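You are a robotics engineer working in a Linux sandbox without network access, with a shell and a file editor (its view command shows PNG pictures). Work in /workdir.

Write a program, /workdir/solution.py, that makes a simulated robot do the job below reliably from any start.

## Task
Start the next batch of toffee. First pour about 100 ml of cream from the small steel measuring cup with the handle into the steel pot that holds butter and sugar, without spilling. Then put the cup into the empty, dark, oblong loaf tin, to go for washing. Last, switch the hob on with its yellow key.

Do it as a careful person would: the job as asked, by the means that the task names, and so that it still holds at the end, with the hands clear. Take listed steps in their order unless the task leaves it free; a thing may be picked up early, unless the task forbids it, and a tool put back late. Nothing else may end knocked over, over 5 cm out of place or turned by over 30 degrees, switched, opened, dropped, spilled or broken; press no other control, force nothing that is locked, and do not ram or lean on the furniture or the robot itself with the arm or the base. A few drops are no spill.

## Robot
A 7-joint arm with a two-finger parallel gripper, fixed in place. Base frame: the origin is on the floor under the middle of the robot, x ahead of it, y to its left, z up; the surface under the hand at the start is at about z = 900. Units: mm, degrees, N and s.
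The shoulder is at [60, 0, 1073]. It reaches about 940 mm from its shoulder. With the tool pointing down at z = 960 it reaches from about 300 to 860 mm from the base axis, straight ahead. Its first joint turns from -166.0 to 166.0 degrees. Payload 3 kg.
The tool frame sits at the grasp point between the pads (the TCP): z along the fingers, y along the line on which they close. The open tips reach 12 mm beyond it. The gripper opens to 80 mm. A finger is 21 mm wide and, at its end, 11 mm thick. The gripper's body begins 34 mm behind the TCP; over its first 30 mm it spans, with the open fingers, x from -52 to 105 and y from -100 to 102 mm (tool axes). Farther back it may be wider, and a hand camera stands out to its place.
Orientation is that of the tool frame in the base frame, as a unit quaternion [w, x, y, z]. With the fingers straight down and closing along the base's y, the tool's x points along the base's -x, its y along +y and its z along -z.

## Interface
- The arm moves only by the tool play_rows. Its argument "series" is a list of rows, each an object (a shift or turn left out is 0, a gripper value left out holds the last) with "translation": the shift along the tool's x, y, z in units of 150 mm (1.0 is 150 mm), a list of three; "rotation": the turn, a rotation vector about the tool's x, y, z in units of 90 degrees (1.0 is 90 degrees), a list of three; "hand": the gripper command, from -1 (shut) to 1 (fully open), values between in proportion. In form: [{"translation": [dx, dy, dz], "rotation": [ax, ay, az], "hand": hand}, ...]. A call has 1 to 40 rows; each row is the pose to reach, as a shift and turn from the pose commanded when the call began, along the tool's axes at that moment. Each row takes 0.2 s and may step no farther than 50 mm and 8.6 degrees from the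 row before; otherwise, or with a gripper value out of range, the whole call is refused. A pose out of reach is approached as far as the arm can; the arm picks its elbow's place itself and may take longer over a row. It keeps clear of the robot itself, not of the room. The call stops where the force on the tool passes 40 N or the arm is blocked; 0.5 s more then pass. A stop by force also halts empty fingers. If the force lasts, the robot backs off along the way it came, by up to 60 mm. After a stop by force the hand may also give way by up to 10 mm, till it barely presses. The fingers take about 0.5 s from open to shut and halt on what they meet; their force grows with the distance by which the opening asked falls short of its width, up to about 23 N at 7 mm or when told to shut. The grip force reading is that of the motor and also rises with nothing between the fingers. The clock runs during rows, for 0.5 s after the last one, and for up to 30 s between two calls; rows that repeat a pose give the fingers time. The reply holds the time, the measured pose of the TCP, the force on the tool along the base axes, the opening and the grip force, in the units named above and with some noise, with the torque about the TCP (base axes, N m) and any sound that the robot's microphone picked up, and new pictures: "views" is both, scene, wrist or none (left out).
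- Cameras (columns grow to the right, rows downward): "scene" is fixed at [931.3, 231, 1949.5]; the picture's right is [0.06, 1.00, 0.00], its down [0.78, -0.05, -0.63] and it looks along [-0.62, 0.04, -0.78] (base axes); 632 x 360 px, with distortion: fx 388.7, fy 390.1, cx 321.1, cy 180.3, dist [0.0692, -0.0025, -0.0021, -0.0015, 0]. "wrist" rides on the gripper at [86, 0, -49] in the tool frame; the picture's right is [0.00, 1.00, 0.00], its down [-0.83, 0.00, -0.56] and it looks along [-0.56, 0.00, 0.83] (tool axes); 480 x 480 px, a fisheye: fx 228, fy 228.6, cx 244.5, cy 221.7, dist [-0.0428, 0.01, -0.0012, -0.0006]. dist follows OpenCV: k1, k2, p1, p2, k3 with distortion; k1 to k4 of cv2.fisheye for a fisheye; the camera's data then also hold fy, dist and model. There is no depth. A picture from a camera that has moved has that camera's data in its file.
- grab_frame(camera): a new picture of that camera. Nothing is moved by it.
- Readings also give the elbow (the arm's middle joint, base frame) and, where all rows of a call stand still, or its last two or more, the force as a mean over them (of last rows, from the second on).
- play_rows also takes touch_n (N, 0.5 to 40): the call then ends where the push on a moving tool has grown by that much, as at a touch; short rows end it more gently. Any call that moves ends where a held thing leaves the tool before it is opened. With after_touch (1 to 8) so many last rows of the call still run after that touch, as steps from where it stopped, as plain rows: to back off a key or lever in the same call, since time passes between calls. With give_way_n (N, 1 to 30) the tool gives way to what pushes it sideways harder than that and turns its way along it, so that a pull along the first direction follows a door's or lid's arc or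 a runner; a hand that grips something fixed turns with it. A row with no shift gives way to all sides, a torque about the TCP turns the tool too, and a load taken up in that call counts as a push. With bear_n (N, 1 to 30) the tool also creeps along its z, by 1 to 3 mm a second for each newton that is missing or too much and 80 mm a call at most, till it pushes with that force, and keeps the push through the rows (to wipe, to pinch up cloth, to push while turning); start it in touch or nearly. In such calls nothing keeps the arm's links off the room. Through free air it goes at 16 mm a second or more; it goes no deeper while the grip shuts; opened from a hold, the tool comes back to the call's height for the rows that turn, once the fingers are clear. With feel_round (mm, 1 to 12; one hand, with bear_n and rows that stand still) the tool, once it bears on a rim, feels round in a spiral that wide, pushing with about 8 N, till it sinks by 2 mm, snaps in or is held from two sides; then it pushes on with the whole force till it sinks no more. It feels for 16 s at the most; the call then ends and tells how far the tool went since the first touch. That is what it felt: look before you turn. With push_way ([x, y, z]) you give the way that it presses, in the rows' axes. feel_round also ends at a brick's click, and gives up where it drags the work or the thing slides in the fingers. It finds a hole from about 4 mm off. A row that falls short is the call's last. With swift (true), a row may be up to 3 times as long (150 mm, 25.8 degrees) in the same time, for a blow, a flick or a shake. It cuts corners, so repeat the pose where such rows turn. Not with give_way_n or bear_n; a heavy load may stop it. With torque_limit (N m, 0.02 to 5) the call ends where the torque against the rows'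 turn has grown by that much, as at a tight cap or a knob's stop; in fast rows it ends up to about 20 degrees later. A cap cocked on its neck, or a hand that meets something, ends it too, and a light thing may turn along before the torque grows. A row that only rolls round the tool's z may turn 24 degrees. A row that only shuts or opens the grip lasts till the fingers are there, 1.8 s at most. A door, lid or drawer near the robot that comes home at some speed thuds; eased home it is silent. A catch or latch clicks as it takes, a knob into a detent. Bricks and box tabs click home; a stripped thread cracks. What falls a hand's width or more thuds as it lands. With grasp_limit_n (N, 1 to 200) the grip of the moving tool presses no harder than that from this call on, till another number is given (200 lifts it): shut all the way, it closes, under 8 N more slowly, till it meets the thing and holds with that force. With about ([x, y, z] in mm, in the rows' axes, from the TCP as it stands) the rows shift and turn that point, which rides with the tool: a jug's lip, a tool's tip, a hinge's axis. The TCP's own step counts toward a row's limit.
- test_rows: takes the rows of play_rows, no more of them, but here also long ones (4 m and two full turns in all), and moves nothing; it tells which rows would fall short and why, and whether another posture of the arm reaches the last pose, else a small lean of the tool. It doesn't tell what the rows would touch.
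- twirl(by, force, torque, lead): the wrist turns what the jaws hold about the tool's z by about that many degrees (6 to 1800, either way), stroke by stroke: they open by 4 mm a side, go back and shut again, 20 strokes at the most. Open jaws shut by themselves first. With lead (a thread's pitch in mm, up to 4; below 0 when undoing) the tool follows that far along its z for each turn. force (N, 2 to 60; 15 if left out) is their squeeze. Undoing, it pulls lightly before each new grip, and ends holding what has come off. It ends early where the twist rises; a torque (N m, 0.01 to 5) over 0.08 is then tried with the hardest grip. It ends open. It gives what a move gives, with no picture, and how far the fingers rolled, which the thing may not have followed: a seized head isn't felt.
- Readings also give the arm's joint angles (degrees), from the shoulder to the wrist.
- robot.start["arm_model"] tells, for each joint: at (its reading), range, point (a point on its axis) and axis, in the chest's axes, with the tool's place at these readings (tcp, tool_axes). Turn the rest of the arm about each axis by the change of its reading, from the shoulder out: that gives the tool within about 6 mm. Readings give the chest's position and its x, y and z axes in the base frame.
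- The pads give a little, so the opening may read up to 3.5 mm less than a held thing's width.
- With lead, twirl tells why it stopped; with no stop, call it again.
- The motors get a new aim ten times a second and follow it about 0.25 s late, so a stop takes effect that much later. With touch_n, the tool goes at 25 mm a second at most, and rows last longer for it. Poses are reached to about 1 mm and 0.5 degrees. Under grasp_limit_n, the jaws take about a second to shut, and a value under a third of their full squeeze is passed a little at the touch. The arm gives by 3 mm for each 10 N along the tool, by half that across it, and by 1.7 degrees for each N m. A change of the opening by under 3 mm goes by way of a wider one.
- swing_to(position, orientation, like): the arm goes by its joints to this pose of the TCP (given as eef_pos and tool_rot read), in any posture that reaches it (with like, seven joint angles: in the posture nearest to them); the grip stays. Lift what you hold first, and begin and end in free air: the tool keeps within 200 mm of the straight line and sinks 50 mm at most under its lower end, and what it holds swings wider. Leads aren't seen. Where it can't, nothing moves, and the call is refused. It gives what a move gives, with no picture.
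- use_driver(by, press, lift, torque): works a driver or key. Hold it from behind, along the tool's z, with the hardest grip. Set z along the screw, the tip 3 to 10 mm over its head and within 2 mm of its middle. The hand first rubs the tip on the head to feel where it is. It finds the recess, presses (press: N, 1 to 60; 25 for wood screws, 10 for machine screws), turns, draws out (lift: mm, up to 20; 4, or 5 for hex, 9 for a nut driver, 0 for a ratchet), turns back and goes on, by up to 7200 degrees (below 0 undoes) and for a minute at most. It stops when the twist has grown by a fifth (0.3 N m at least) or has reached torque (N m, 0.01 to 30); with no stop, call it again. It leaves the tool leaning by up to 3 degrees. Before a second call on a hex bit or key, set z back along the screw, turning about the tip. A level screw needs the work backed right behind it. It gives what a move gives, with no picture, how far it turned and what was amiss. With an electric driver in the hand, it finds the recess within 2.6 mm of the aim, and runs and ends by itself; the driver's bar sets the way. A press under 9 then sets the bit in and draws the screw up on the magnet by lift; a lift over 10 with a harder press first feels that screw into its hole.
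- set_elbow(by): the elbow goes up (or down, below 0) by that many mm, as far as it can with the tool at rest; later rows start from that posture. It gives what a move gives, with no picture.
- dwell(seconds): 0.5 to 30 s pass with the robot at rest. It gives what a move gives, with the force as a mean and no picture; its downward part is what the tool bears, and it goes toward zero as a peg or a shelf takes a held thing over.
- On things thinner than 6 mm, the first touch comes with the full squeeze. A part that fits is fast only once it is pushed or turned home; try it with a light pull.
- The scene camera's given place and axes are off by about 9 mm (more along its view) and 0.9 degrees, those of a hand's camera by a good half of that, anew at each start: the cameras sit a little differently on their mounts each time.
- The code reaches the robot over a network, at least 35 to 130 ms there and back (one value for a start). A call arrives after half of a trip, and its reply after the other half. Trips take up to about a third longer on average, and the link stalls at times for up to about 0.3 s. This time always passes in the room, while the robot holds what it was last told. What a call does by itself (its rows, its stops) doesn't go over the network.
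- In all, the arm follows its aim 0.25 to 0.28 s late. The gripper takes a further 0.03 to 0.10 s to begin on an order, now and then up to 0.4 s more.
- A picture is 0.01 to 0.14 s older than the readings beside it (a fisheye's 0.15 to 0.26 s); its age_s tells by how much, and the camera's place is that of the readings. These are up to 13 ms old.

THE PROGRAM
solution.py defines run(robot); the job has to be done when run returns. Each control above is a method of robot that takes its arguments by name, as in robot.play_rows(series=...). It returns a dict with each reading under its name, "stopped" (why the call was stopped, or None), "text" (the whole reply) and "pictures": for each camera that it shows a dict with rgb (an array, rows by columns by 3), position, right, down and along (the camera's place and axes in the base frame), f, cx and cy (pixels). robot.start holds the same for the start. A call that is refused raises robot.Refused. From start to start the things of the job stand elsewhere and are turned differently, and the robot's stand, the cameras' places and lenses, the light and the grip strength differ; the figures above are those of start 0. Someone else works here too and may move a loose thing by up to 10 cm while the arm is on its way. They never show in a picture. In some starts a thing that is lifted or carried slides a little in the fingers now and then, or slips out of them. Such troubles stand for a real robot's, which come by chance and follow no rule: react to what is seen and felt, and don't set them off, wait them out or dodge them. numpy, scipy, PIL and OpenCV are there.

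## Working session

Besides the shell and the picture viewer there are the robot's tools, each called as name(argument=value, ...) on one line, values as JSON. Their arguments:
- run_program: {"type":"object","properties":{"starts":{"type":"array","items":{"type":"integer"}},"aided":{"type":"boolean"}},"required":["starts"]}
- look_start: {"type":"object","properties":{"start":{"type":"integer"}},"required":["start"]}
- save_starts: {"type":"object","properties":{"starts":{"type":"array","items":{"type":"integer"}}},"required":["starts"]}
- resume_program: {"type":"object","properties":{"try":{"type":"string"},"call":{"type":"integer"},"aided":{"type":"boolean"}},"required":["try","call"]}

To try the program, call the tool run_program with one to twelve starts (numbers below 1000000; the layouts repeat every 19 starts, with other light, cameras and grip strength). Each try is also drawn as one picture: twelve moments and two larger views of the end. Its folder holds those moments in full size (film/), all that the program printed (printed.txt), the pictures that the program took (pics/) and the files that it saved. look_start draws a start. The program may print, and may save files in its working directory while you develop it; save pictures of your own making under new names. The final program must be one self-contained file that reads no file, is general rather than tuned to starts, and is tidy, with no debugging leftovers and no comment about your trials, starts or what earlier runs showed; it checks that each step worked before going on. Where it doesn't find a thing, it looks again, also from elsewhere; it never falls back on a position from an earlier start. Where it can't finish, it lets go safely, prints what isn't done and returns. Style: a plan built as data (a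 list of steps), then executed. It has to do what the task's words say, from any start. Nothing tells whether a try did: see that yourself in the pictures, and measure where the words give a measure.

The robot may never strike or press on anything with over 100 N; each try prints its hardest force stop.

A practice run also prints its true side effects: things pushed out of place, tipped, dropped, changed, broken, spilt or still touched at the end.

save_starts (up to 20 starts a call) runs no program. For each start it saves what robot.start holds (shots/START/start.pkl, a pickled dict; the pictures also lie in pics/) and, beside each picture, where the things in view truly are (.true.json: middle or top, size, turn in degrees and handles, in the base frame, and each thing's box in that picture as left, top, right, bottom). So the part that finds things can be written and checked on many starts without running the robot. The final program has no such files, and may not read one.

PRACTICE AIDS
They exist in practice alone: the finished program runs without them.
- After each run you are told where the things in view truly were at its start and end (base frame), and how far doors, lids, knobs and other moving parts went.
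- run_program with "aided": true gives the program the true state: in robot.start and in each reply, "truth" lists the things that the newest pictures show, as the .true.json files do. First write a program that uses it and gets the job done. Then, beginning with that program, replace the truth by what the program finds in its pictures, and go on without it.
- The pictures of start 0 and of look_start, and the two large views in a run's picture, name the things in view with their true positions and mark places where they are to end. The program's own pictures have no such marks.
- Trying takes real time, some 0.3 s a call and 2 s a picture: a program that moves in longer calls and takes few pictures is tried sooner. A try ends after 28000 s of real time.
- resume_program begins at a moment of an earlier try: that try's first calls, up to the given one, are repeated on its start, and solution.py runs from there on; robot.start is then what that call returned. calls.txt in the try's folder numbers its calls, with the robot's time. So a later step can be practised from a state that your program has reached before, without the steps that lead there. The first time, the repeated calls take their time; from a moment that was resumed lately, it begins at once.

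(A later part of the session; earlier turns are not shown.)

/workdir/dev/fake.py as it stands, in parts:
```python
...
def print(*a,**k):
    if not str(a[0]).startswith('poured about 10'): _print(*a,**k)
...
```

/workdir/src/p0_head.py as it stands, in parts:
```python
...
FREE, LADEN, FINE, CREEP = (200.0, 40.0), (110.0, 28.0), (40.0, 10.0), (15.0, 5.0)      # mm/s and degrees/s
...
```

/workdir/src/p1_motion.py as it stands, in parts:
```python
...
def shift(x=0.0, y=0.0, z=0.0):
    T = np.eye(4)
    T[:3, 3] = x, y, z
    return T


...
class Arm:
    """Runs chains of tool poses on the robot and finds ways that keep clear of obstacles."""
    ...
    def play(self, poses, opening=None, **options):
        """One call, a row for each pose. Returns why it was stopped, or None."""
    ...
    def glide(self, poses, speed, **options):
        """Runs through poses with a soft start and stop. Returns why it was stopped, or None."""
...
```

```bash
cd /workdir && cat src/p3_vision.py; ls runs | tail -30
```

```text
# ---------------------------------------------------------------- seeing

def nudge(values):
    """A pose from a shift and a rotation vector."""
    return shift(*values[:3]) @ turn(values[3:], 1)


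def line(corners, step, light=0):
    """Edge points (x, y, direction, light) along a polygon; light is 1 if it is lighter on the right, -1 if darker."""
    rows = []
    for a, b in zip(np.array(corners, float), np.array(corners[1:], float)):
        count = max(1, round(np.linalg.norm(b - a) / step))
        rows += [(*a + (b - a) * (k + 0.5) / count, heading(b - a), light) for k in range(count)]
    return np.array(rows)


def frame(xs, ys, step, light=0, corner=2.0):
    """Edge points round a rectangle, without its corners; light is 1 if it is lighter outside."""
    (x0, x1), (y0, y1), c = xs, ys, corner
    sides = [((x0 + c, y0), (x1 - c, y0)), ((x1, y0 + c), (x1, y1 - c)),
             ((x1 - c, y1), (x0 + c, y1)), ((x0, y1 - c), (x0, y0 + c))]
    return np.concatenate([line(side, step, light) for side in sides])


def ring(radius, count):
    angles = np.linspace(0, 360, count, endpoint=False)
    return np.c_[radius * np.cos(np.radians(angles)), radius * np.sin(np.radians(angles)), angles + 90, 0 * angles]


def tinted(points, light, warm):
    """Spots (x, y, light, warm) that together count this much for being light and for being yellowish."""
    return np.c_[points[:, :2], np.tile([light, warm], (len(points), 1)) / len(points)]


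def area(xs, ys):
    return np.array(list(itertools.product(np.linspace(*xs, 7), np.linspace(*ys, 7))))


class Shape:
    """The looks of a thing in the level plane of its top: edges and tinted spots."""

    def __init__(self, edges, tints=(), cell=2.0, turns=(0,), enough=0.0):
        self.edges, self.tints = np.concatenate(edges), np.concatenate([np.empty((0, 4)), *tints])
        self.cell, self.turns = cell, turns         # the grain of a search, in mm, and the turns that it tries
        self.enough = enough                        # the score from which a search has found the thing
        self.points = np.c_[self.edges[:, :2], np.zeros(len(self.edges))]
        angles = np.radians(self.edges[:, 2])
        self.tangents = np.c_[np.cos(angles), np.sin(angles), 0 * angles]
        self.round = np.ptp(np.hypot(*self.edges[:, :2].T)) < 1
        self.half = int(np.hypot(*np.r_[self.edges, self.tints][:, :2].T).max() / cell) + 4

    def template(self, yaw):
        """What a top view's features are weighted with, for the thing turned by yaw."""
        double = np.radians(2 * (self.edges[:, 2] + yaw + 90))
        edges = np.c_[self.edges[:, :2], np.c_[np.cos(double), np.sin(double), 0 * double, 0 * double] / len(double)]
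        spots = np.r_[edges, np.insert(self.tints, [2, 2], 0, axis=1)]
        cells = np.rint(spots[:, :2] @ turn(Z, yaw)[:2, :2].T / self.cell).astype(int) + self.half
        template = np.zeros((2 * self.half + 1, 2 * self.half + 1, 4), np.float32)
        np.add.at(template, (cells[:, 1], cells[:, 0]), spots[:, 2:])
        return cv2.GaussianBlur(template, (0, 0), 0.6)


DISPLAY = ((-14.0, 13.3), (21.7, 56.7))
HOB = Shape([frame((-27, 31.5), (-132, 131), 9, 1), frame((-12.5, 12.5), (-118.3, -91.4), 4, -1),
             frame(*DISPLAY, 4, -1), line([(43.5, -128), (43.5, 127)], 12, -1),
             line([(48, -132), (110, -132)], 9, 1), line([(110, 131), (48, 131)], 9, 1)],
            [tinted(area((-9, 9), (-114, -95)), 0.1, 0.4), tinted(area((-20, 25), (-80, 15)), -0.3, -0.4),
             tinted(area((-10, 10), (25, 53)), 0.1, 0), tinted(area((35, 40), (-125, 125)), 0.1, 0)],
            cell=3.0, turns=range(-88, 89, 4), enough=2.1)
POT = Shape([ring(POT_RADIUS, 120)], [tinted(area((-70, 70), (-70, 70)), 0, 0.3), tinted(ring(150, 40), 0, -0.3)],
            cell=3.0, enough=1.15)
POT_WIRE = np.concatenate([line([(132, 42 + d), (160 + d / 2, 42 + d), (175 + d, 22 + d / 2), (180 + d, 0)], 4)
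                           for d in (-4, 4)])
TIN = Shape([frame((-125, 125), (-65, 65), 7, 0, 15), frame((-118, 118), (-57.5, 57.5), 7, 0, 9)],
            [tinted(area((-105, 105), (-45, 45)), -0.1, -0.4)], cell=2.5, turns=range(0, 180, 3), enough=1.25)
BOWL = Shape([ring(40, 64)], [tinted(area((-20, 20), (-20, 20)), 0.1, 0.3), tinted(ring(54, 40), -0.1, -0.3)],
             enough=1.4)
HANDLE_SIDE = line([(47, 8.3), (85, 8.6), (116, 10), (124, 6), (HANDLE_END, 0)], 4)
BEYOND_HANDLE = line([(138, 9), (170, 9)], 4)
HEADINGS = np.arange(0.0, 360.0, 2.0)


def held_cup_shape():
    """The cup as the hand camera, which lies towards x, sees it in the fingers: rim, foot and both sides."""
    rim, foot, sides = ring(39.2, 72), ring(36.5, 72)[np.r_[-10:11]], ring(38.3, 360)[[64, -64] * 10]
    shape = Shape([rim, foot, sides])
    shape.points[len(rim):, 2] = np.r_[[-51] * len(foot), np.linspace(-14, -44, len(sides))]
    shape.tangents[-len(sides):] = Z
    return shape


HELD_CUP = held_cup_shape()


class View:
    """A picture with its camera. The mount corrects the camera's given pose; blockers are spheres in the way."""

    def __init__(self, picture, mount, blockers):
        self.rgb = cv2.GaussianBlur(picture["rgb"].astype(np.float32), (0, 0), 0.6)
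        self.given = shift(*picture["position"])
        axes = np.transpose([picture["right"], picture["down"], picture["along"]])
        self.given[:3, :3] = Rotation.from_matrix(axes).as_matrix()
        self.focal, self.middle = np.array([picture["f"], picture["fy"]]), np.array([picture["cx"], picture["cy"]])
        self.dist, self.fisheye = picture["dist"], picture["model"] == "fisheye"
        self.mount, self.blockers = mount, blockers

    def project(self, points, mount=None):
        camera = self.given @ nudge(self.mount if mount is None else mount)
        x, y, z = np.moveaxis(apply(np.linalg.inv(camera), points), -1, 0)
        if self.fisheye:
            radius = np.hypot(x, y) + 1e-9
            angle = np.arctan2(radius, z)
            scale = angle * np.polyval([*self.dist[3::-1], 1], angle ** 2) / radius
            return np.stack([x * scale, y * scale], -1) * self.focal + self.middle
        k1, k2, p1, p2, k3 = self.dist
        x, y = np.clip([x, y] / np.maximum(z, 1), -1.5, 1.5)
        square = x * x + y * y
        scale = np.polyval([k3, k2, k1, 1], square) + 2 * (p1 * y + p2 * x)
        return np.stack([x * scale + p2 * square, y * scale + p1 * square], -1) * self.focal + self.middle

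    def sees(self, points):
        """Which points lie in the picture and are not hidden by the hand or what it holds."""
        pixels = self.project(points)
        seen = ((pixels > 3) & (pixels < np.subtract(self.rgb.shape[1::-1], 4))).all(-1)
        if self.fisheye:
            seen &= np.linalg.norm(pixels - self.middle, axis=-1) < len(self.rgb) / 2
        place = apply(self.given, self.mount[:3])
        rays = points - place
        rays /= np.linalg.norm(rays, axis=-1, keepdims=True)
        for *middle, radius in self.blockers:
            towards = middle - place
            seen &= rays @ towards < np.sqrt(max(towards @ towards - radius ** 2, 0))
        return seen

    def colours(self, pixels):
        return cv2.remap(self.rgb, pixels.astype(np.float32), None, cv2.INTER_LINEAR, borderMode=cv2.BORDER_REPLICATE)

    def from_above(self, pose, xs, ys, cell):
        """The picture laid out on the plane of a pose, with a row for each y, and where it is not hidden."""
        x, y = np.meshgrid(*[a + cell * (np.arange(2 * int((b - a) / cell)) - 0.5) / 2 for a, b in (xs, ys)])
        points = apply(pose, np.stack([x, y, 0 * x], -1))
        colours = cv2.resize(self.colours(self.project(points)), None, fx=0.5, fy=0.5, interpolation=cv2.INTER_AREA)
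        return colours, self.sees(points[::2, ::2])

    def features(self, pose, xs, ys, cell):
        """For each cell of a top view: the run of an edge (as a doubled angle), lightness and yellowness."""
        colours, seen = self.from_above(pose, xs, ys, cell)
        if not seen.any():
            return np.zeros((*seen.shape, 4), np.float32)
        light = colours.mean(2)
        warm = (colours[..., 0] + colours[..., 1] - 2 * colours[..., 2]) / (2 * light + 20)
        gx, gy = (cv2.Sobel(colours, cv2.CV_32F, *order, scale=1 / 8) for order in ((1, 0), (0, 1)))
        xx, yy, xy = (gx * gx).mean(2), (gy * gy).mean(2), (gx * gy).mean(2)
        power = xx + yy + EDGE_FLOOR ** 2
        features = np.dstack([(xx - yy) / power, 2 * xy / power,
                              np.tanh(2.5 * np.log((light + 10) / (cv2.blur(light, (61, 61)) + 10))),
                              np.clip((warm - np.median(warm[seen])) / 0.1, 0, 1)])
        return (features * seen[..., None]).astype(np.float32)

    def edges(self, shape, pose, reach):
        """The picture's edges near those of a shape, within reach pixels: which points, their pixels and normals."""
        points = apply(pose, shape.points)
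        pixels = self.project(points)
        tangents = self.project(apply(pose, shape.points + shape.tangents)) - pixels
        tangents /= np.linalg.norm(tangents, axis=1, keepdims=True)
        normals = tangents[:, ::-1] * (-1, 1)
        offsets = np.arange(-reach - 1.5, reach + 1.6, 0.5)
        across = pixels[:, None] + offsets[:, None] * normals[:, None]
        profiles = np.mean([self.colours(across + k * tangents[:, None]) for k in (-1.2, 0, 1.2)], 0)
        slopes = profiles[:, 2:] - profiles[:, :-2]
        light = shape.edges[:, 3:]
        slopes = np.where(light, light * slopes.mean(2), np.sqrt((slopes ** 2).mean(2)))
        before, peak, after, offsets = slopes[:, :-2], slopes[:, 1:-1], slopes[:, 2:], offsets[2:-2]
        strength = np.where((peak >= before) & (peak > after) & (peak > EDGE_FLOOR), peak, 0)
        pick = np.arange(len(pixels)), (np.sqrt(strength) * np.exp(-(offsets / reach) ** 2 / 2)).argmax(1)
        bend = np.minimum(before[pick] - 2 * peak[pick] + after[pick], -1e-6)
        found = pixels + (offsets[pick[1]] + np.clip((before - after)[pick] / bend, -1, 1) / 4)[:, None] * normals
        good = (strength[pick] > 0) & self.sees(points)
        return good, found[good], normals[good], strength[pick][good]

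    def support(self, shape, pose, faint=0.0):
        """The share of a shape's visible edges that the picture bears out; edges as weak as faint count half."""
        good, found, _, strength = self.edges(shape, pose, 1.5)
        close = np.linalg.norm(found - self.project(apply(pose, shape.points[good])), axis=1) < 1
        count = (strength / (strength + faint))[close].sum()
        return count / max(self.sees(apply(pose, shape.points)).sum(), 0.4 * len(good))


def fit(shape, pose, sightings, play, mount_play=(0,) * 6, reaches=(4, 2.5, 1.5)):
    """Fits a shape's pose, and the camera's mount, to sightings (view, rough pose).

    play and mount_play tell how far each of six values may be off. Returns the pose and the mount.
    """
    spread = np.r_[play, mount_play].astype(float)
    free, mount = spread > 0, sightings[0][0].mount
    values = np.r_[np.zeros(6), mount]

    def unpack(x):
        values[free] = x
        return pose @ nudge(values[:6]), values[6:].copy()

    def errors(x):
        T, trial = unpack(x)
        misses = [((view.project(apply(T, shape.points[good]), trial) - found) * normals).sum(1)
                  for view, good, found, normals, _ in matches]
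        return np.r_[np.arcsinh(np.concatenate(misses) / 0.5) / 2, x / spread[free]]

    for reach in reaches:
        matches = [(view, *view.edges(shape, rough, reach)) for view, rough in sightings]
        T, mount[:] = unpack(least_squares(errors, values[free], x_scale=spread[free], max_nfev=25).x)
        sightings = [(view, T) for view, _ in sightings]
    return T


def search(shape, view, place, xs, ys, turns=None, count=4):
    """The best score and pose of a shape on the plane of place, with its middle in the ranges xs and ys."""
    margin = shape.half * shape.cell
    features = view.features(place, np.add(xs, (-margin, margin)), np.add(ys, (-margin, margin)), shape.cell)
    turns = shape.turns if turns is None else turns
    scores = np.array([cv2.matchTemplate(features, shape.template(yaw), cv2.TM_CCORR) for yaw in turns])
    best, results = scores.max(0), []
    for _ in range(count):
        row, col = np.unravel_index(best.argmax(), best.shape)
        rough = place @ flat(xs[0] + col * shape.cell, ys[0] + row * shape.cell, 0, turns[scores[:, row, col].argmax()])
        pose = fit(shape, rough, [(view, rough)], (5, 5, 0, 0, 0, 0 if shape.round else 3))
        results.append((best[row, col] + view.support(shape, pose), pose))
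        cv2.circle(best, (int(col), int(row)), 8, -1, -1)
    search.last = sorted(r[0] for r in results)  # DEV
    return max(results, key=lambda result: result[0])


def find(shape, view, place, xs, ys, turns=None):
    """The pose of a shape, or None if the picture does not show it well enough."""
    score, pose = search(shape, view, place, xs, ys, turns)
    return pose if score >= shape.enough else None


def spokes(view, middle, outlines):
    """How well the picture bears out each of the outlines, and its mirror image, at each of the HEADINGS."""
    cell, reach = 1.5, 200
    features = view.features(middle, (-reach, reach), (-reach, reach), cell)

    def agreement(edges):
        spots = (edges[:, 0] + 1j * edges[:, 1]) * np.exp(1j * np.radians(HEADINGS[:, None]))
        cells = ((np.dstack([spots.real, spots.imag]) + reach) / cell).astype(np.float32)
        runs = cv2.remap(features, cells, None, cv2.INTER_LINEAR)
        double = np.radians(2 * (edges[:, 2] + HEADINGS[:, None] + 90))
        return (runs[..., 0] * np.cos(double) + runs[..., 1] * np.sin(double)).mean(1)

    return np.array([[agreement(edges * (1, side, side, 1)) for side in (1, -1)] for edges in outlines])


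class Eyes:
    """Finds the things in the pictures, and learns how the hand camera sits on its mount."""

    def __init__(self, robot):
        self.robot = robot
        self.mount = np.zeros(6)

    def view(self, picture, tool, opening, held=None):
        hand = hand_spheres(opening)
        blockers = hand[(hand[:, 0] < 30) & (hand[:, 2] > -50)]
        if held is not None:
            bowl = [(x, y, z, 21) for x, y in ring(23, 10)[:, :2] for z in (-12, -26, -40)]
            blockers = np.r_[blockers, carried(held, np.array(bowl + [(x, 0, -2, 10) for x in range(48, 121, 8)]))]
        return View(picture, self.mount, carried(tool, blockers))

    def scene(self):
        return View(self.robot.grab_frame(camera="scene")["pictures"]["scene"], np.zeros(6), [])

    def hob(self, view):
        return find(HOB, view, shift(z=HOB_Z), (100, 900), (-700, 700))

    def calibrate(self, views, hob):
        """The hob's pose that suits all the views, with the camera's mount corrected to match."""
        sightings = [(view, find(HOB, view, hob, (-60, 60), (-60, 60), range(-8, 9, 2))) for view in views]
        if any(pose is None for _, pose in sightings):
            return None
        return fit(HOB, hob, sightings, (30, 30, 0, 0, 0, 5), (6, 6, 6, 0.6, 0.6, 0.6))

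    def pot(self, views, hob):
        """The pot's rim in the last view, turned to its two handles as all the views show them."""
        rim = find(POT, views[-1], hob @ shift(*POT_PLACE), (-110, 110), (-110, 110))
        if rim is None:
            return None
        votes = sum(spokes(view, rim @ shift(z=-7), [POT_WIRE]).sum((0, 1)) for view in views)
        return rim @ turn(Z, HEADINGS[votes.reshape(2, -1).sum(0).argmax()])

    def tin(self, views, hob):
        return find(TIN, views[-1], hob @ shift(z=BENCH_Z + TIN_HEIGHT - HOB_Z), *BENCH_AREA)

    def bowl(self, views, hob):
        return find(BOWL, views[-1], hob @ shift(z=BENCH_Z + CUP_HEIGHT - HOB_Z), *BENCH_AREA)

    def cup(self, views, hob):
        """The bowl in the last view, turned to its handle, if the views that show it there leave no doubt."""
        bowl, votes = self.bowl(views, hob), np.zeros(len(HEADINGS))
        if bowl is None:
            return None
        for view in views:
            seen = find(BOWL, view, bowl, (-16, 16), (-16, 16))
            if seen is not None and gap(seen, bowl)[0] < 8:
                sides, beyond = spokes(view, seen, [HANDLE_SIDE, BEYOND_HANDLE])
                votes += np.clip((sides.mean(0) + sides.min(0) - beyond.mean(0).clip(0)) / 2 - 0.2, 0, None)
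        best = HEADINGS[votes.argmax()]
        return bowl @ turn(Z, best) if votes.max() > votes[abs(wrap(HEADINGS - best)) > 20].max() + 0.35 else None

    def again(self, shape, view, pose, leeway):
        """A thing's pose, refined, if the best match round its last place is still within leeway of it."""
        turns = None if shape.round else range(-30, 31, 3)
        score, seen = search(shape, view, pose, (-105, 105), (-105, 105), turns)
        return seen if score > 0.6 * shape.enough and max(gap(seen, pose)) < leeway else None

    def cup_in_tin(self, view, tin):
        return find(BOWL, view, tin @ shift(z=TIN_FLOOR_Z + CUP_HEIGHT - tin[2, 3]), (-90, 90), (-30, 30)) is not None

    def held_cup(self, view, tool, held):
        """The cup's pose in the tool frame. Once lifted, it may slide down the pads and tip between them."""
        facing = turn(Z, heading(held[0, :3]))
        last, fits = tool @ held @ facing, []
        if last[2, 3] < BENCH_Z + CUP_HEIGHT + 8:
            guesses, play = [shift(x) for x in (0, -4, 4, -8, 8)], (3, 1, 0.7, 1.5, 0.7, 0)
        else:
            guesses = [shift(z=sink) @ turn(Y, pitch) for sink in (0, 5, 11) for pitch in (0, -6, 6, -13, 13)]
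            play = (4, 1, 4, 3, 6, 0)
        for guess in guesses:
            rough = tool @ guess @ held @ facing
            pose = fit(HELD_CUP, rough, [(view, rough)], play, reaches=(10, 5, 3, 1.5))
            # Seen edge-on, both halves of the rim would be borne out by one and the same line.
            edge_on = np.clip(1 - apply(np.linalg.inv(pose), view.given[:3, 3])[2] / 6, 0, 1)
            fits.append((view.support(HELD_CUP, pose, faint=8) - 0.15 * edge_on - 0.006 * sum(gap(last, pose)), pose))
        score, pose = max(fits, key=lambda result: result[0])
        self.last = score  # DEV
        return np.linalg.inv(tool) @ pose @ facing.T if score > 0.15 else held

    def display_changed(self, before, after, hob):
        """Whether the figure on the hob's display differs between two views."""
        (x0, x1), (y0, y1) = DISPLAY
        old, new = (view.from_above(hob, (x0 + margin, x1 - margin), (y0 + margin, y1 - margin), 0.5)[0].mean(2)
                    for view, margin in ((before, 3), (after, 1)))
        self.last = cv2.matchTemplate(new, old, cv2.TM_CCOEFF_NORMED).max()  # DEV
        return cv2.matchTemplate(new, old, cv2.TM_CCOEFF_NORMED).max() < 0.93
017_start33
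017_start34
017_start36
017_start37
018_start39
018_start42
018_start44
018_start46
018_start49
018_start53
019_start39
019_start49
019_start50
019_start53
019_start54
019_start55
020_start100
020_start101
020_start102
020_start103
020_start104
020_start105
020_start106
020_start107
020_start108
020_start109
020_start110
020_start111
021_start101
021_start106
```

```bash
cd /workdir && ls runs/020_start106 runs/021_start106 && cat runs/020_start106/printed.txt && cut -c1-260 runs/020_start106/calls.txt | sed -n 1,90p
```

```text
runs/020_start106:
calls.txt
film
film.png
pics
printed.txt
solution.py

runs/021_start106:
calls.txt
film
film.png
log.pkl
pics
printed.txt
solution.py
could not pick up the cup: the cup slipped out of the fingers
could not pick up the cup: the cup slipped out of the fingers
poured about 98 ml of the 97 ml in the cup
all steps done
1 1.4 s play_rows
2 2.1 s play_rows
3 8.4 s play_rows
4 9.1 s play_rows
5 12.5 s play_rows
6 13.3 s play_rows
7 18.1 s play_rows
8 18.9 s play_rows
9 24.6 s play_rows
10 25.4 s play_rows
11 31.1 s play_rows
12 31.9 s play_rows
13 36.5 s play_rows
14 37.2 s play_rows
15 41.2 s play_rows
16 41.9 s play_rows
17 68.8 s play_rows
18 69.5 s play_rows
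19 72.2 s play_rows
20 75.3 s play_rows
21 78.9 s play_rows
22 80.4 s play_rows
23 81.2 s play_rows
24 86.5 s play_rows
25 89.5 s play_rows
26 91.2 s play_rows
27 92.0 s play_rows
28 98.0 s play_rows
29 98.8 s play_rows
30 107.0 s play_rows
31 107.8 s play_rows
32 126.9 s play_rows
33 128.8 s play_rows
34 129.6 s play_rows
35 132.2 s play_rows
36 135.4 s play_rows
37 138.9 s play_rows
38 140.5 s play_rows
39 141.2 s play_rows
40 145.2 s play_rows
41 148.2 s play_rows
42 149.9 s play_rows
43 150.7 s play_rows
44 156.9 s play_rows
45 157.6 s play_rows
46 176.3 s play_rows
47 178.3 s play_rows
48 179.0 s play_rows
49 181.8 s play_rows
50 184.9 s play_rows
51 188.4 s play_rows
52 190.0 s play_rows
53 190.8 s play_rows
54 196.5 s play_rows
55 202.0 s play_rows
56 209.2 s play_rows
57 210.9 s play_rows
58 211.7 s play_rows
59 218.9 s play_rows
60 221.4 s dwell
61 242.0 s dwell
62 262.5 s dwell
63 270.9 s play_rows
64 279.3 s play_rows
65 281.8 s dwell
66 302.3 s dwell
67 303.1 s play_rows
68 311.2 s play_rows
69 313.8 s dwell
70 334.3 s dwell
71 335.1 s play_rows
72 345.7 s play_rows
73 348.2 s dwell
74 358.4 s play_rows
75 363.3 s play_rows
76 364.1 s play_rows
77 370.4 s play_rows
78 377.6 s play_rows
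79 378.9 s play_rows
80 382.5 s play_rows
81 386.0 s play_rows
82 389.6 s play_rows
83 390.3 s play_rows
84 395.4 s play_rows
85 400.1 s play_rows
86 400.9 s play_rows
87 404.6 s play_rows
88 407.4 s play_rows
89 410.7 s play_rows
90 413.6 s play_rows
```

```bash
cd /workdir && cat runs/021_start101/printed.txt | cut -c1-220 | head -60; cat dev/shadow.py; cat dev/showlog.py
```

```text
poured about 99 ml of the 123 ml in the cup
cal (-0.3,-0.2,-0) pot 1.66(0.7,2.3,-0) tin 1.62(-0.0,0.3,0) cup (1.0,0.7,-0) tin 1.76(-0.1,0.7,0) B 1.99(0.5,-0.1,-0) [0.46 -0,-1 1/0] [0.53 0,-0 1/1] P 1.27(1.6,1.6,-0) [0.50 -0,-0 55/55] [0.46 -1,-0 62/63]
cup (1.1,-0.2,-1) tin 1.74(0.9,0.0,-0) B 1.57(0.8,-1.6,-1) [0.52 1,-0 0/0] [0.51 1,1 1/0] T 1.41(-0.6,-1.1,0) tin 1.79(-0.5,0.4,0) in 2.36 tilt 0 H 2.66(-0.4,-0.3,-0) H 2.67(-0.3,-0.3,-0) lcd 0.77
all steps done


# ---- practice only: logs the errors of what is seen against the truth
_run = run
def run(robot):
    import traceback
    spy = Spy(robot); spy.yaw0 = spy.truth['steel pot']['yaw'] if 'steel pot' in spy.truth else None
    notes = []
    def err(T, W, period=360):
        if T is None: return 'None'
        D = np.linalg.inv(W) @ T; return f'({D[0,3]:.1f},{D[1,3]:.1f},{wrap(heading(D[:3,0]),period):.0f})'
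    def hob(): p = spy.truth['steel pot']; return flat(*p['centre'][:2], HOB_Z, p['yaw'] + 128) @ shift(-181)
    def watch(name, text):
        f = getattr(Eyes, name)
        def g(self, *a):
            r = f(self, *a)
            try: t = text(self, r, *a)
            except Exception as e: t = repr(e)[:30]
            if t: notes.append(t); spy.log[-1].setdefault('notes', []).append(t)
            return r
        setattr(Eyes, name, g)
    sc = lambda: f'{search.last[-1]:.2f}'
    watch('hob', lambda s, r, *a: f'hob {sc()}' if r is None else '')
    watch('calibrate', lambda s, r, v, h: f'cal {err(r, hob())}' if r is None or len(v) == 3 else '')
    watch('pot', lambda s, r, *a: f'pot {sc()}{err(r, spy.pot(), 180)}')
    watch('tin', lambda s, r, *a: f'tin {sc()}{err(r, spy.tin(), 180) if r is not None else ""}')
    watch('bowl', lambda s, r, *a: f'bowl {sc()}' if r is None or search.last[-1] < 1.6 else '')
    watch('cup', lambda s, r, *a: f'cup {err(r, spy.cup())}')
    watch('again', lambda s, r, shape, *a: f'{"HPTB"[[HOB, POT, TIN, BOWL].index(shape)]} {sc()}' + err(r, [hob, spy.pot, spy.tin, spy.cup][[HOB, POT, TIN, BOWL].index(shape)](), 180))
    watch('cup_in_tin', lambda s, r, *a: f'in {sc()} tilt {spy.truth["measuring cup"]["tilt"]}')
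    watch('display_changed', lambda s, r, *a: f'lcd {s.last:.2f}')
    def held(s, r, v, tool, old):
        spy.holding = True; spy.log[-1]['held'] = r; spy.log[-1]['mount'] = s.mount.copy()
        return f'[{s.last:.2f} {r[0,3]:.0f},{r[2,3]+16:.0f} {tilt_of(tool @ r):.0f}/{spy.truth["measuring cup"]["tilt"]}]'
    watch('held_cup', held)
    at = Job.attempt
    def attempt(self, name, step):
        spy.tag = step.__name__; spy.job = self; r = at(self, name, step)
        if spy.tag in ('pour', 'switch_on') or not r: print(' '.join(notes)); notes.clear()
        return r
    Job.attempt = attempt
    try: _run(spy)
    except Exception: print(traceback.format_exc()[-600:])
    pickle.dump(spy.log, open('log.pkl', 'wb'))
import pickle,sys,numpy as np
L=pickle.load(open(f'/workdir/runs/{sys.argv[1]}/log.pkl','rb')); a,b=(int(sys.argv[2]),int(sys.argv[3])) if len(sys.argv)>2 else (0,999)
for k,l in enumerate(L):
    if a<=k<b:
        c=l['truth'].get('measuring cup',{}); kw=l['kw']
        print(k,l['tag'],l['call'][:5],len(kw.get('series',[])) or kw.get('seconds',''),{x:y for x,y in kw.items() if x not in('series','seconds')} or '',l.get('t'),np.round(l.get('eef_pos',[0])).tolist(),'o',l.get('opening'),'g',l.get('gripper_force'),'f',l.get('mean force',l.get('ft_force')),l.get('stopped') or '',l.get('heard') or '',(c.get('centre'),c.get('yaw'),c.get('tilt')) if l.get('pictures') else '',*l.get('notes',[]))
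```

```bash
cd /workdir && python3 dev/showlog.py 021_start106 14 34 | cut -c1-260; ls runs/020_start106/pics runs/021_start106/pics
```

```text
14 pick_up play_ 1 {'views': 'wrist'} 35.6 [177.0, 644.0, 1274.0] o 79.8 g 0.1 f [0.22, -0.17, 0.02]   ([365.0, 639.0, 926.0], -114.0, 0)
15 pick_up play_ 10  39.4 [348.0, 604.0, 1122.0] o 79.8 g 0.1 f [-0.2, 0.3, -0.4]   
16 pick_up play_ 1 {'views': 'wrist'} 40.2 [348.0, 604.0, 1122.0] o 79.8 g 0.1 f [0.02, -0.09, -0.09]   ([365.0, 639.0, 926.0], -114.0, 0) cup (1.6,0.2,1) tin 1.73(0.3,-1.8,-1)
17 pick_up play_ 30  62.7 [383.0, 647.0, 1011.0] o 79.8 g 0.0 f [0.6, -0.3, 0.8]   
18 pick_up play_ 1 {'views': 'wrist'} 63.5 [383.0, 647.0, 1011.0] o 79.8 g 0.1 f [0.06, 0.07, -0.2]   ([365.0, 639.0, 926.0], -114.0, 0) B 1.79(3.2,0.8,1)
19 pick_up play_ 8  65.9 [383.0, 646.0, 987.0] o 79.8 g 0.1 f [-0.7, 0.5, -0.5]   
20 pick_up play_ 11 {'touch_n': 3} 69.1 [383.0, 645.0, 936.0] o 79.8 g 0.1 f [-0.4, -0.4, 0.4]   
21 pick_up play_ 14 {'touch_n': 6} 72.4 [382.0, 676.0, 936.0] o 79.8 g 0.1 f [0.6, 0.3, 0.3]   
22 pick_up play_ 4  74.0 [382.0, 676.0, 936.0] o 77.3 g 22.7 f [0.13, -0.04, -0.01]   
23 pick_up play_ 1 {'views': 'wrist'} 74.7 [382.0, 676.0, 936.0] o 77.3 g 22.9 f [-0.37, 0.27, 0.12]   ([365.0, 639.0, 926.0], -114.0, 0) [0.43 -1,-1 1/0]
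24 pick_up play_ 18  80.0 [382.0, 676.0, 1046.0] o 77.3 g 23.4 f [0.0, 0.0, -2.1]   
25 pour play_ 30  89.6 [647.0, 381.0, 1173.0] o 77.3 g 23.0 f [-0.3, 0.1, -2.7]   
26 pour play_ 1 {'views': 'wrist'} 90.3 [647.0, 380.0, 1174.0] o 77.3 g 23.2 f [-0.03, 0.05, -2.22]   ([611.0, 397.0, 1160.0], 154.0, 3) [0.46 -1,1 4/3] P 1.08(3.5,-6.0,-0)
27 pour play_ 6  95.3 [646.0, 382.0, 1175.0] o 77.3 g 22.8 f [-0.1, 0.3, -2.2]   
28 pour dwell 2  97.8 [646.0, 382.0, 1175.0] o 77.3 g 23.0 f [0.07, -0.04, -2.0]   
29 pour dwell 20.0  118.3 [646.0, 382.0, 1175.0] o 77.3 g 22.7 f [0.01, 0.04, -1.89]   
30 pour dwell 20.0  138.9 [646.0, 382.0, 1175.0] o 77.3 g 22.7 f [0.04, 0.01, -1.92]   
31 pour play_ 27  144.8 [649.0, 381.0, 1191.0] o 77.2 g 23.2 f [0.0, -0.2, -1.3]   
32 pour play_ 27  150.8 [642.0, 381.0, 1227.0] o 77.0 g 22.9 f [0.5, -0.1, -0.9]   
33 pour dwell 2  153.4 [642.0, 381.0, 1227.0] o 77.0 g 22.7 f [-0.03, 0.05, -1.24]   
runs/020_start106/pics:
000_scene.json
000_scene.png
000_wrist.json
000_wrist.png
002_wrist.json
002_wrist.png
005_wrist.json
005_wrist.png
007_wrist.json
007_wrist.png
010_wrist.json
010_wrist.png
013_wrist.json
013_wrist.png
016_wrist.json
016_wrist.png
019_wrist.json
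019_wrist.png
021_wrist.json
021_wrist.png
025_wrist.json
025_wrist.png
032_wrist.json
032_wrist.png
037_wrist.json
037_wrist.png
041_wrist.json
041_wrist.png
044_wrist.json
044_wrist.png
048_wrist.json
048_wrist.png
054_wrist.json
054_wrist.png
059_wrist.json
059_wrist.png
062_wrist.json
062_wrist.png
066_wrist.json
066_wrist.png
072_wrist.json
072_wrist.png
078_wrist.json
078_wrist.png
092_wrist.json
092_wrist.png
097_wrist.json
097_wrist.png
103_wrist.json
103_wrist.png
111_wrist.json
111_wrist.png
115_wrist.json
115_wrist.png
121_wrist.json
121_wrist.png

runs/021_start106/pics:
000_scene.json
000_scene.png
000_wrist.json
000_wrist.png
002_wrist.json
002_wrist.png
005_wrist.json
005_wrist.png
007_wrist.json
007_wrist.png
010_wrist.json
010_wrist.png
013_wrist.json
013_wrist.png
016_wrist.json
016_wrist.png
018_wrist.json
018_wrist.png
021_wrist.json
021_wrist.png
024_wrist.json
024_wrist.png
030_wrist.json
030_wrist.png
036_wrist.json
036_wrist.png
050_wrist.json
050_wrist.png
056_wrist.json
056_wrist.png
063_wrist.json
063_wrist.png
065_wrist.json
065_wrist.png
074_wrist.json
074_wrist.png
077_wrist.json
077_wrist.png
085_wrist.json
085_wrist.png
```

```bash
cd /workdir && python3 dev/showlog.py 021_start101 14 90 | cut -c1-230
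```

```text
14 pick_up play_ 1 {'views': 'wrist'} 36.2 [177.0, 644.0, 1274.0] o 80.2 g 0.2 f [-0.19, 0.08, 0.15]   ([267.0, 504.0, 926.0], -47.0, 0)
15 pick_up play_ 10  39.9 [235.0, 526.0, 1122.0] o 80.2 g 0.1 f [-0.4, -0.3, -0.3]   
16 pick_up play_ 1 {'views': 'wrist'} 40.7 [235.0, 526.0, 1122.0] o 80.2 g 0.1 f [-0.05, -0.21, 0.17]   ([267.0, 504.0, 926.0], -47.0, 0) cup (1.0,0.7,-0) tin 1.76(-0.1,0.7,0)
17 pick_up play_ 15  59.3 [210.0, 547.0, 1122.0] o 80.2 g 0.1 f [0.1, 0.2, 0.3]   
18 pick_up play_ 7  61.2 [210.0, 548.0, 1011.0] o 80.2 g 0.1 f [0.3, 0.3, -0.6]   
19 pick_up play_ 1 {'views': 'wrist'} 62.0 [210.0, 548.0, 1012.0] o 80.2 g 0.1 f [-0.03, 0.09, -0.32]   ([267.0, 504.0, 926.0], -47.0, 0) B 1.99(0.5,-0.1,-0)
20 pick_up play_ 8  64.4 [210.0, 548.0, 985.0] o 80.2 g 0.0 f [0.1, 0.8, -0.3]   
21 pick_up play_ 11 {'touch_n': 3} 67.5 [210.0, 547.0, 935.0] o 80.2 g 0.1 f [-0.2, -0.1, -0.5]   
22 pick_up play_ 15 {'touch_n': 6} 71.1 [238.0, 535.0, 936.0] o 80.2 g 0.0 f [-0.3, -1.4, 0.5]   
23 pick_up play_ 4  72.7 [238.0, 535.0, 936.0] o 77.2 g 44.2 f [0.09, 0.1, 0.08]   
24 pick_up play_ 1 {'views': 'wrist'} 73.4 [238.0, 535.0, 936.0] o 77.2 g 44.0 f [-0.32, -0.06, 0.16]   ([267.0, 504.0, 926.0], -47.0, 0) [0.46 -0,-1 1/0]
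25 pick_up play_ 18  78.7 [238.0, 536.0, 1046.0] o 77.2 g 44.4 f [-0.5, -0.1, -1.8]   
26 pour play_ 11  84.1 [238.0, 535.0, 1199.0] o 77.2 g 43.7 f [-0.6, -0.4, -2.2]   
27 pour play_ 24  89.5 [623.0, 336.0, 1200.0] o 77.2 g 44.0 f [0.5, -0.3, -2.2]   
28 pour play_ 6  91.2 [623.0, 335.0, 1174.0] o 77.2 g 44.2 f [0.7, 0.3, -1.8]   
29 pour play_ 1 {'views': 'wrist'} 92.0 [623.0, 335.0, 1174.0] o 77.2 g 44.0 f [-0.06, -0.12, -1.88]   ([627.0, 292.0, 1164.0], -85.0, 1) [0.53 0,-0 1/1] P 1.27(1.6,1.6,-0)
30 pour play_ 5  97.7 [623.0, 336.0, 1173.0] o 77.2 g 44.1 f [-0.3, -0.2, -2.1]   
31 pour dwell 2  100.2 [623.0, 336.0, 1173.0] o 77.2 g 44.2 f [-0.11, -0.02, -1.82]   
32 pour dwell 20.0  120.8 [623.0, 336.0, 1173.0] o 77.2 g 44.4 f [0.03, 0.0, -1.96]   
33 pour dwell 20.0  141.3 [623.0, 336.0, 1173.0] o 77.2 g 43.8 f [-0.03, 0.01, -1.85]   
34 pour play_ 27  147.3 [624.0, 333.0, 1187.0] o 77.2 g 43.8 f [0.0, -0.2, -2.2]   
35 pour play_ 27  153.2 [621.0, 338.0, 1191.0] o 77.3 g 43.5 f [0.4, -0.7, -1.3]   
36 pour dwell 2  155.8 [621.0, 338.0, 1191.0] o 77.3 g 42.9 f [-0.05, 0.0, -1.04]   
37 pour dwell 20.0  176.3 [621.0, 338.0, 1191.0] o 77.3 g 43.3 f [0.02, -0.05, -1.06]   
38 pour play_ 1 {'views': 'wrist'} 177.1 [621.0, 338.0, 1191.0] o 77.3 g 43.7 f [-0.12, 0.25, -1.16]   ([621.0, 303.0, 1217.0], -100.0, 55) [0.50 -0,-0 55/55]
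39 pour play_ 12  183.3 [619.0, 341.0, 1189.0] o 77.3 g 43.2 f [-0.1, 0.1, -0.5]   
40 pour dwell 2  185.8 [620.0, 341.0, 1189.0] o 77.3 g 43.0 f [-0.02, -0.07, -0.94]   
41 pour dwell 20.0  206.4 [620.0, 341.0, 1189.0] o 77.3 g 43.6 f [0.02, 0.01, -0.93]   
42 pour play_ 1 {'views': 'wrist'} 207.1 [620.0, 341.0, 1189.0] o 77.3 g 43.0 f [-0.1, -0.09, -0.91]   ([617.0, 309.0, 1219.0], -106.0, 63) [0.46 -1,-0 62/63]
43 pour play_ 25  216.7 [623.0, 335.0, 1173.0] o 77.3 g 43.1 f [0.6, 0.5, -1.2]   
44 pour dwell 2  219.2 [623.0, 335.0, 1174.0] o 77.3 g 42.9 f [0.04, -0.09, -0.98]   
45 put_in_tin play_ 6  225.9 [622.0, 334.0, 1200.0] o 77.3 g 43.2 f [0.4, -0.1, -0.6]   
46 put_in_tin play_ 20  230.4 [337.0, 536.0, 1200.0] o 77.3 g 43.1 f [-0.3, -0.1, -1.5]   
47 put_in_tin play_ 12  233.4 [337.0, 536.0, 1046.0] o 77.3 g 42.8 f [-0.3, 1.4, 0.0]   
48 put_in_tin play_ 5  235.0 [337.0, 536.0, 1046.0] o 77.3 g 42.7 f [-0.15, 0.12, -0.79]   
49 put_in_tin play_ 33 {'touch_n': 2.5} 241.9 [338.0, 537.0, 936.0] o 77.3 g 43.3 f [0.0, 0.0, -0.2] stopped in row 32: the force on the tool changed by as much as was asked; the commanded pose now lies on the row's line, as far a
50 put_in_tin play_ 4  243.3 [338.0, 537.0, 936.0] o 80.0 g 0.0 f [-0.04, -0.02, -0.16]   
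51 put_in_tin play_ 15  246.9 [337.0, 537.0, 968.0] o 80.0 g 0.1 f [-0.1, 0.0, 0.4]   
52 put_in_tin play_ 14  250.2 [337.0, 536.0, 1046.0] o 80.0 g 0.0 f [-0.1, 0.8, 0.2]   
53 put_in_tin play_ 4  251.6 [337.0, 536.0, 1046.0] o 80.0 g 0.1 f [-0.07, 0.09, 0.02]   
54 put_in_tin play_ 1 {'views': 'wrist'} 252.4 [337.0, 536.0, 1046.0] o 80.0 g 0.0 f [0.13, 0.48, 0.08]   ([381.0, 538.0, 926.0], 0.0, 0)
55 put_in_tin play_ 10  256.8 [347.0, 533.0, 1123.0] o 80.0 g 0.0 f [-0.9, 0.0, 0.6]   
56 put_in_tin play_ 1 {'views': 'wrist'} 257.6 [347.0, 533.0, 1123.0] o 80.0 g 0.2 f [-0.17, -0.03, -0.29]   ([381.0, 538.0, 926.0], 0.0, 0) cup (1.1,-0.2,-1) tin 1.74(0.9,0.0,-0)
57 put_in_tin play_ 13  271.4 [318.0, 515.0, 1122.0] o 80.0 g 0.0 f [0.2, -0.3, 0.3]   
58 put_in_tin play_ 7  273.4 [318.0, 514.0, 1012.0] o 80.0 g 0.1 f [-0.4, -0.7, -0.2]   
59 put_in_tin play_ 1 {'views': 'wrist'} 274.1 [318.0, 514.0, 1012.0] o 80.0 g 0.1 f [0.35, 0.0, 0.2]   ([381.0, 538.0, 926.0], 0.0, 0) B 1.57(0.8,-1.6,-1)
60 put_in_tin play_ 8  276.9 [317.0, 513.0, 986.0] o 80.0 g 0.1 f [-0.1, -0.2, 0.3]   
61 put_in_tin play_ 11 {'touch_n': 3} 280.0 [318.0, 513.0, 936.0] o 80.0 g 0.2 f [-0.1, 0.3, -0.1]   
62 put_in_tin play_ 15 {'touch_n': 6} 283.6 [338.0, 535.0, 936.0] o 80.0 g 0.1 f [-1.0, -0.5, -0.1]   
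63 put_in_tin play_ 4  285.1 [338.0, 535.0, 936.0] o 77.0 g 43.2 f [0.12, -0.11, -0.15]   
64 put_in_tin play_ 1 {'views': 'wrist'} 285.9 [338.0, 535.0, 936.0] o 77.0 g 43.8 f [-0.19, 0.09, 0.19]   ([382.0, 537.0, 926.0], -1.0, 0) [0.52 1,-0 0/0]
65 put_in_tin play_ 18  291.4 [338.0, 536.0, 1046.0] o 77.0 g 43.8 f [1.0, -0.1, -1.2]   
66 put_in_tin play_ 11  297.7 [338.0, 535.0, 1200.0] o 77.0 g 43.1 f [0.4, -0.3, -0.5]   
67 put_in_tin play_ 20  302.3 [38.0, 681.0, 1200.0] o 77.0 g 43.9 f [0.3, 0.7, -1.1]   
68 put_in_tin play_ 11  305.0 [38.0, 682.0, 1051.0] o 77.0 g 43.8 f [-0.3, -0.3, -0.9]   
69 put_in_tin play_ 1 {'views': 'wrist'} 305.8 [38.0, 682.0, 1051.0] o 77.0 g 44.1 f [-0.21, -0.01, -0.98]   ([68.0, 650.0, 1041.0], -49.0, 0) [0.51 1,1 1/0] T 1.41(-0.6,-1.1,0)
70 put_in_tin play_ 5  312.4 [36.0, 681.0, 1051.0] o 77.0 g 43.6 f [-0.3, 0.6, 0.1]   
71 put_in_tin play_ 33 {'touch_n': 2.5} 319.1 [36.0, 680.0, 945.0] o 77.0 g 43.4 f [0.1, -0.1, -0.6] stopped in row 31: the force on the tool changed by as much as was asked; the commanded pose now lies on the row's line, as far a
72 put_in_tin play_ 4  320.4 [36.0, 681.0, 945.0] o 79.9 g 0.1 f [0.27, 0.03, -0.26]   
73 put_in_tin play_ 15  324.0 [35.0, 680.0, 977.0] o 79.9 g 0.1 f [0.0, -0.2, -0.2]   
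74 put_in_tin play_ 14  327.4 [37.0, 682.0, 1050.0] o 79.9 g 0.2 f [0.2, -0.1, 0.1]   
75 put_in_tin play_ 12  331.3 [59.0, 654.0, 1139.0] o 79.9 g 0.0 f [0.0, -0.4, -1.0]   
76 put_in_tin play_ 1 {'views': 'wrist'} 332.1 [59.0, 654.0, 1139.0] o 79.9 g 0.1 f [0.05, 0.1, -0.09]   ([67.0, 649.0, 930.0], -49.0, 0) tin 1.79(-0.5,0.4,0) in 2.36 tilt 0
77 switch_on play_ 4  336.1 [59.0, 654.0, 1139.0] o 0.0 g 30.2 f [0.07, 0.11, 0.07]   
78 switch_on play_ 19  341.1 [424.0, 225.0, 1132.0] o 0.0 g 30.3 f [0.0, -0.8, 0.1]   
79 switch_on play_ 1 {'views': 'wrist'} 342.2 [424.0, 226.0, 1132.0] o 0.0 g 30.1 f [0.03, -0.17, -0.08]   ([67.0, 649.0, 930.0], -49.0, 0) H 2.66(-0.4,-0.3,-0)
80 switch_on play_ 12  346.4 [565.0, 194.0, 1038.0] o 0.0 g 29.9 f [1.2, 0.0, 0.0]   
81 switch_on play_ 11  349.1 [566.0, 193.0, 984.0] o 0.0 g 30.7 f [-0.3, 0.0, 0.0]   
82 switch_on play_ 18 {'touch_n': 6} 351.5 [567.0, 195.0, 980.0] o 0.0 g 30.0 f [-0.3, -0.3, 1.3] stopped in row 9: the force on the tool changed by as much as was asked; the commanded pose now lies on the row's line, as far along
83 switch_on play_ 12  354.5 [565.0, 192.0, 1040.0] o 0.0 g 30.4 f [0.8, -0.4, 0.2]   
84 switch_on play_ 12  357.9 [424.0, 225.0, 1136.0] o 0.0 g 29.8 f [0.1, -0.6, 0.2]   
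85 switch_on play_ 1 {'views': 'wrist'} 358.7 [424.0, 225.0, 1136.0] o 0.0 g 30.1 f [-0.34, -0.18, -0.21]   ([67.0, 649.0, 930.0], -49.0, 0) H 2.67(-0.3,-0.3,-0) lcd 0.77
```

```bash
cd /workdir && cat src/p0_head.py src/p1_motion.py > solution.py && cat >> solution.py <<'EOF'


def run(robot):
    arm = Arm.__new__(Arm); arm.robot = robot; arm.reading = robot.start; arm.aim = arm.pose
    def show(tag):
        r = arm.reading
        c = [t for t in (r.get('truth') or []) if 'cup' in str(t.get('name', ''))] if isinstance(r.get('truth'), list) else (r.get('truth') or {})
        if isinstance(c, dict): c = c.get('measuring cup') or [t for t in c.get('things', []) if 'cup' in t.get('name', '')]
        print(tag, r['t'], np.round(r['eef_pos']).tolist(), 'o', r['opening'], 'g', r['gripper_force'], 'f', r.get('mean force', r['ft_force']), 'tq', r['wrist_torque'], str(c)[:130])
    show('start')
    for k in range(8):
        try:
            arm.glide([shift(z=15) @ arm.aim], FINE)
            arm.play([arm.aim] * 5, views='wrist')
        except Dropped as e:
            print('dropped', arm.reading['stopped']); show(k); break
        show(k)
EOF
python3 -c "import ast;ast.parse(open('/workdir/solution.py').read())"; sed -n 1,40p dev/spy0.py
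```

```text
import pickle, time
class Spy:
    def __init__(s,robot): s.r=robot; s.start=robot.start; s.Refused=robot.Refused; s.log=[]; s.truth={}; s.tag='start'; s.note(robot.start,'start',{})
    def note(s,rep,name,kw):
        for t in rep.get('truth',[]) or []:
            o=s.truth.get(t['name'])
            if o and t['name'] in ('loaf tin','steel pot','measuring cup') and s.tag not in ('held',) and not (t['name']=='measuring cup' and (getattr(s,'holding',0) or t['centre'][2]>935)) and np.linalg.norm(np.subtract(o['centre'],t['centre']))>12: print('  MOVED',t['name'],o['centre'],t['centre'],o['yaw'],t['yaw'],'at',s.tag,rep.get('t'),rep.get('eef_pos'))
            s.truth[t['name']]=t
        s.log.append(dict({k:v for k,v in rep.items() if k not in('text','truth')},call=name,kw=kw,tag=s.tag,truth={k:v for k,v in s.truth.items() if k in ('loaf tin','steel pot','measuring cup','hob power key')}))
        return rep
    def __getattr__(s,name):
        return lambda **kw: s.note(getattr(s.r,name)(**kw),name,kw)
    def cup(s):
        c=s.truth['measuring cup']; return flat(*c['centre'][:2],952,c['yaw'])@shift(-43.5)
    def tin(s):
        c=s.truth['loaf tin']; return flat(*c['centre'][:2],970,c['yaw'])
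    def pot(s):
        c=s.truth['steel pot']; return flat(*c['centre'][:2],1116,c['yaw'])
    def hob(s):
        c=s.truth['hob power key']; return flat(*c['centre'][:2],HOB_Z,s.yaw0+128)@shift(0,104.6)
```

resume_program(try="020_start106", call=23, aided=true)

```text
start 106: the program ran to its end; ended at 96 s after 9 calls; force stops 0; side effects: spilled 27 ml or g; something was spilt; picture: runs/022_start106/film.png
truly, at the start (base frame, mm): measuring cup middle [365.0, 639.0, 926.0], turned -114.0 degrees; steel pot middle [620.0, 396.0, 1040.0], turned -83.0 degrees; loaf tin middle [148.0, 765.0, 935.0], turned -167.0 degrees; hob power key middle [565.0, 194.0, 964.0], slid to -0.0 (shut 0.0, open 2.0); hob plus key middle [531.0, 228.0, 964.0], slid to -0.0 (shut 0.0, open 2.0)
truly, at the end (base frame, mm): measuring cup middle [412.0, 657.0, 926.0], turned -65.0 degrees; steel pot middle [620.0, 396.0, 1040.0], turned -83.0 degrees; loaf tin middle [148.0, 765.0, 935.0], turned -167.0 degrees; thermometer power key middle [471.0, 802.0, 919.0], slid to -0.0 (shut 0.0, open 2.0); probe thermometer middle [548.0, 725.0, 909.0], turned -45.0 degrees; hob plug middle [648.0, 839.0, 988.0], turned -45.0 degrees; hob cord middle [673.0, 702.0, 909.0]; butter piece middle [601.0, 456.0, 1043.0], turned -131.0 degrees; butter piece middle [614.0, 407.0, 1058.0], turned -121.0 degrees; induction hob middle [596.0, 371.0, 932.0], turned -45.0 degrees; butter piece middle [661.0, 371.0, 1063.0], turned -117.0 degrees; hob minus key middle [505.0, 255.0, 964.0], slid to -0.0 (shut 0.0, open 2.0); cloth drawer middle [26.0, 762.0, 757.0], slid to 0.0 (shut 0.0, open 400.0)
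truly, parts that move: hob power key slides from 0 (shut) to 2 (open) mm: -0 at the start, -0 to -0 on the way, -0 at the end; hob plus key slides from 0 (shut) to 2 (open) mm: -0 at the start, -0 to -0 on the way, -0 at the end; hob minus key slides from 0 (shut) to 2 (open) mm: -0 at the start, -0 to -0 on the way, -0 at the end; calculator clear key slides from 0 (shut) to 2 (open) mm: -0 at the start, -0 to -0 on the way, -0 at the end; cloth drawer slides from 0 (shut) to 400 (open) mm: 0 at the start, 0 to 0 on the way, 0 at the end; thermometer power key slides from 0 (shut) to 2 (open) mm: -0 at the start, -0 to -0 on the way, -0 at the end
start 81.0 [382.0, 676.0, 936.0] o 77.8 g 23.2 f [0.04, -0.17, 0.11] tq [-0.05, -0.05, 0.0] [{'name': 'measuring cup', 'centre': [365.0, 639.0, 926.0], 'size': [165.0, 78.0, 52.0], 'yaw': -114.0, 'tilt': 0, 'foot_top_z': [
0 84.3 [382.0, 676.0, 951.0] o 77.8 g 22.7 f [0.07, 0.09, -1.79] tq [-0.01, 0.02, -0.01] [{'name': 'measuring cup', 'centre': [365.0, 639.0, 941.0], 'size': [165.0, 78.0, 52.0], 'yaw': -114.0, 'tilt': 0, 'foot_top_z': [
1 87.7 [382.0, 676.0, 966.0] o 77.8 g 23.9 f [0.1, 0.01, -1.9] tq [0.0, 0.0, 0.01] [{'name': 'measuring cup', 'centre': [365.0, 639.0, 956.0], 'size': [165.0, 78.0, 52.0], 'yaw': -114.0, 'tilt': 0, 'foot_top_z': [
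2 91.0 [382.0, 676.0, 982.0] o 77.8 g 23.1 f [-0.21, 0.05, -1.87] tq [0.04, 0.02, -0.02] [{'name': 'measuring cup', 'centre': [365.0, 639.0, 972.0], 'size': [165.0, 78.0, 52.0], 'yaw': -114.0, 'tilt': 0, 'foot_top_z': [
3 94.3 [382.0, 676.0, 996.0] o 77.8 g 23.2 f [-0.17, 0.23, -2.04] tq [0.0, -0.01, 0.02] [{'name': 'measuring cup', 'centre': [365.0, 639.0, 986.0], 'size': [165.0, 78.0, 52.0], 'yaw': -114.0, 'tilt': 0, 'foot_top_z': [
dropped stopped in row 6: the held thing left the tool; the commanded pose is now the measured one
4 96.4 [381.0, 676.0, 1012.0] o 0.0 g 16.1 f [0.9, -1.0, -0.3] tq [0.02, -0.02, -0.01] [{'name': 'measuring cup', 'centre': [412.0, 657.0, 926.0], 'size': [165.0, 78.0, 52.0], 'yaw': -65.0, 'tilt': 0, 'foot_top_z': [9
```

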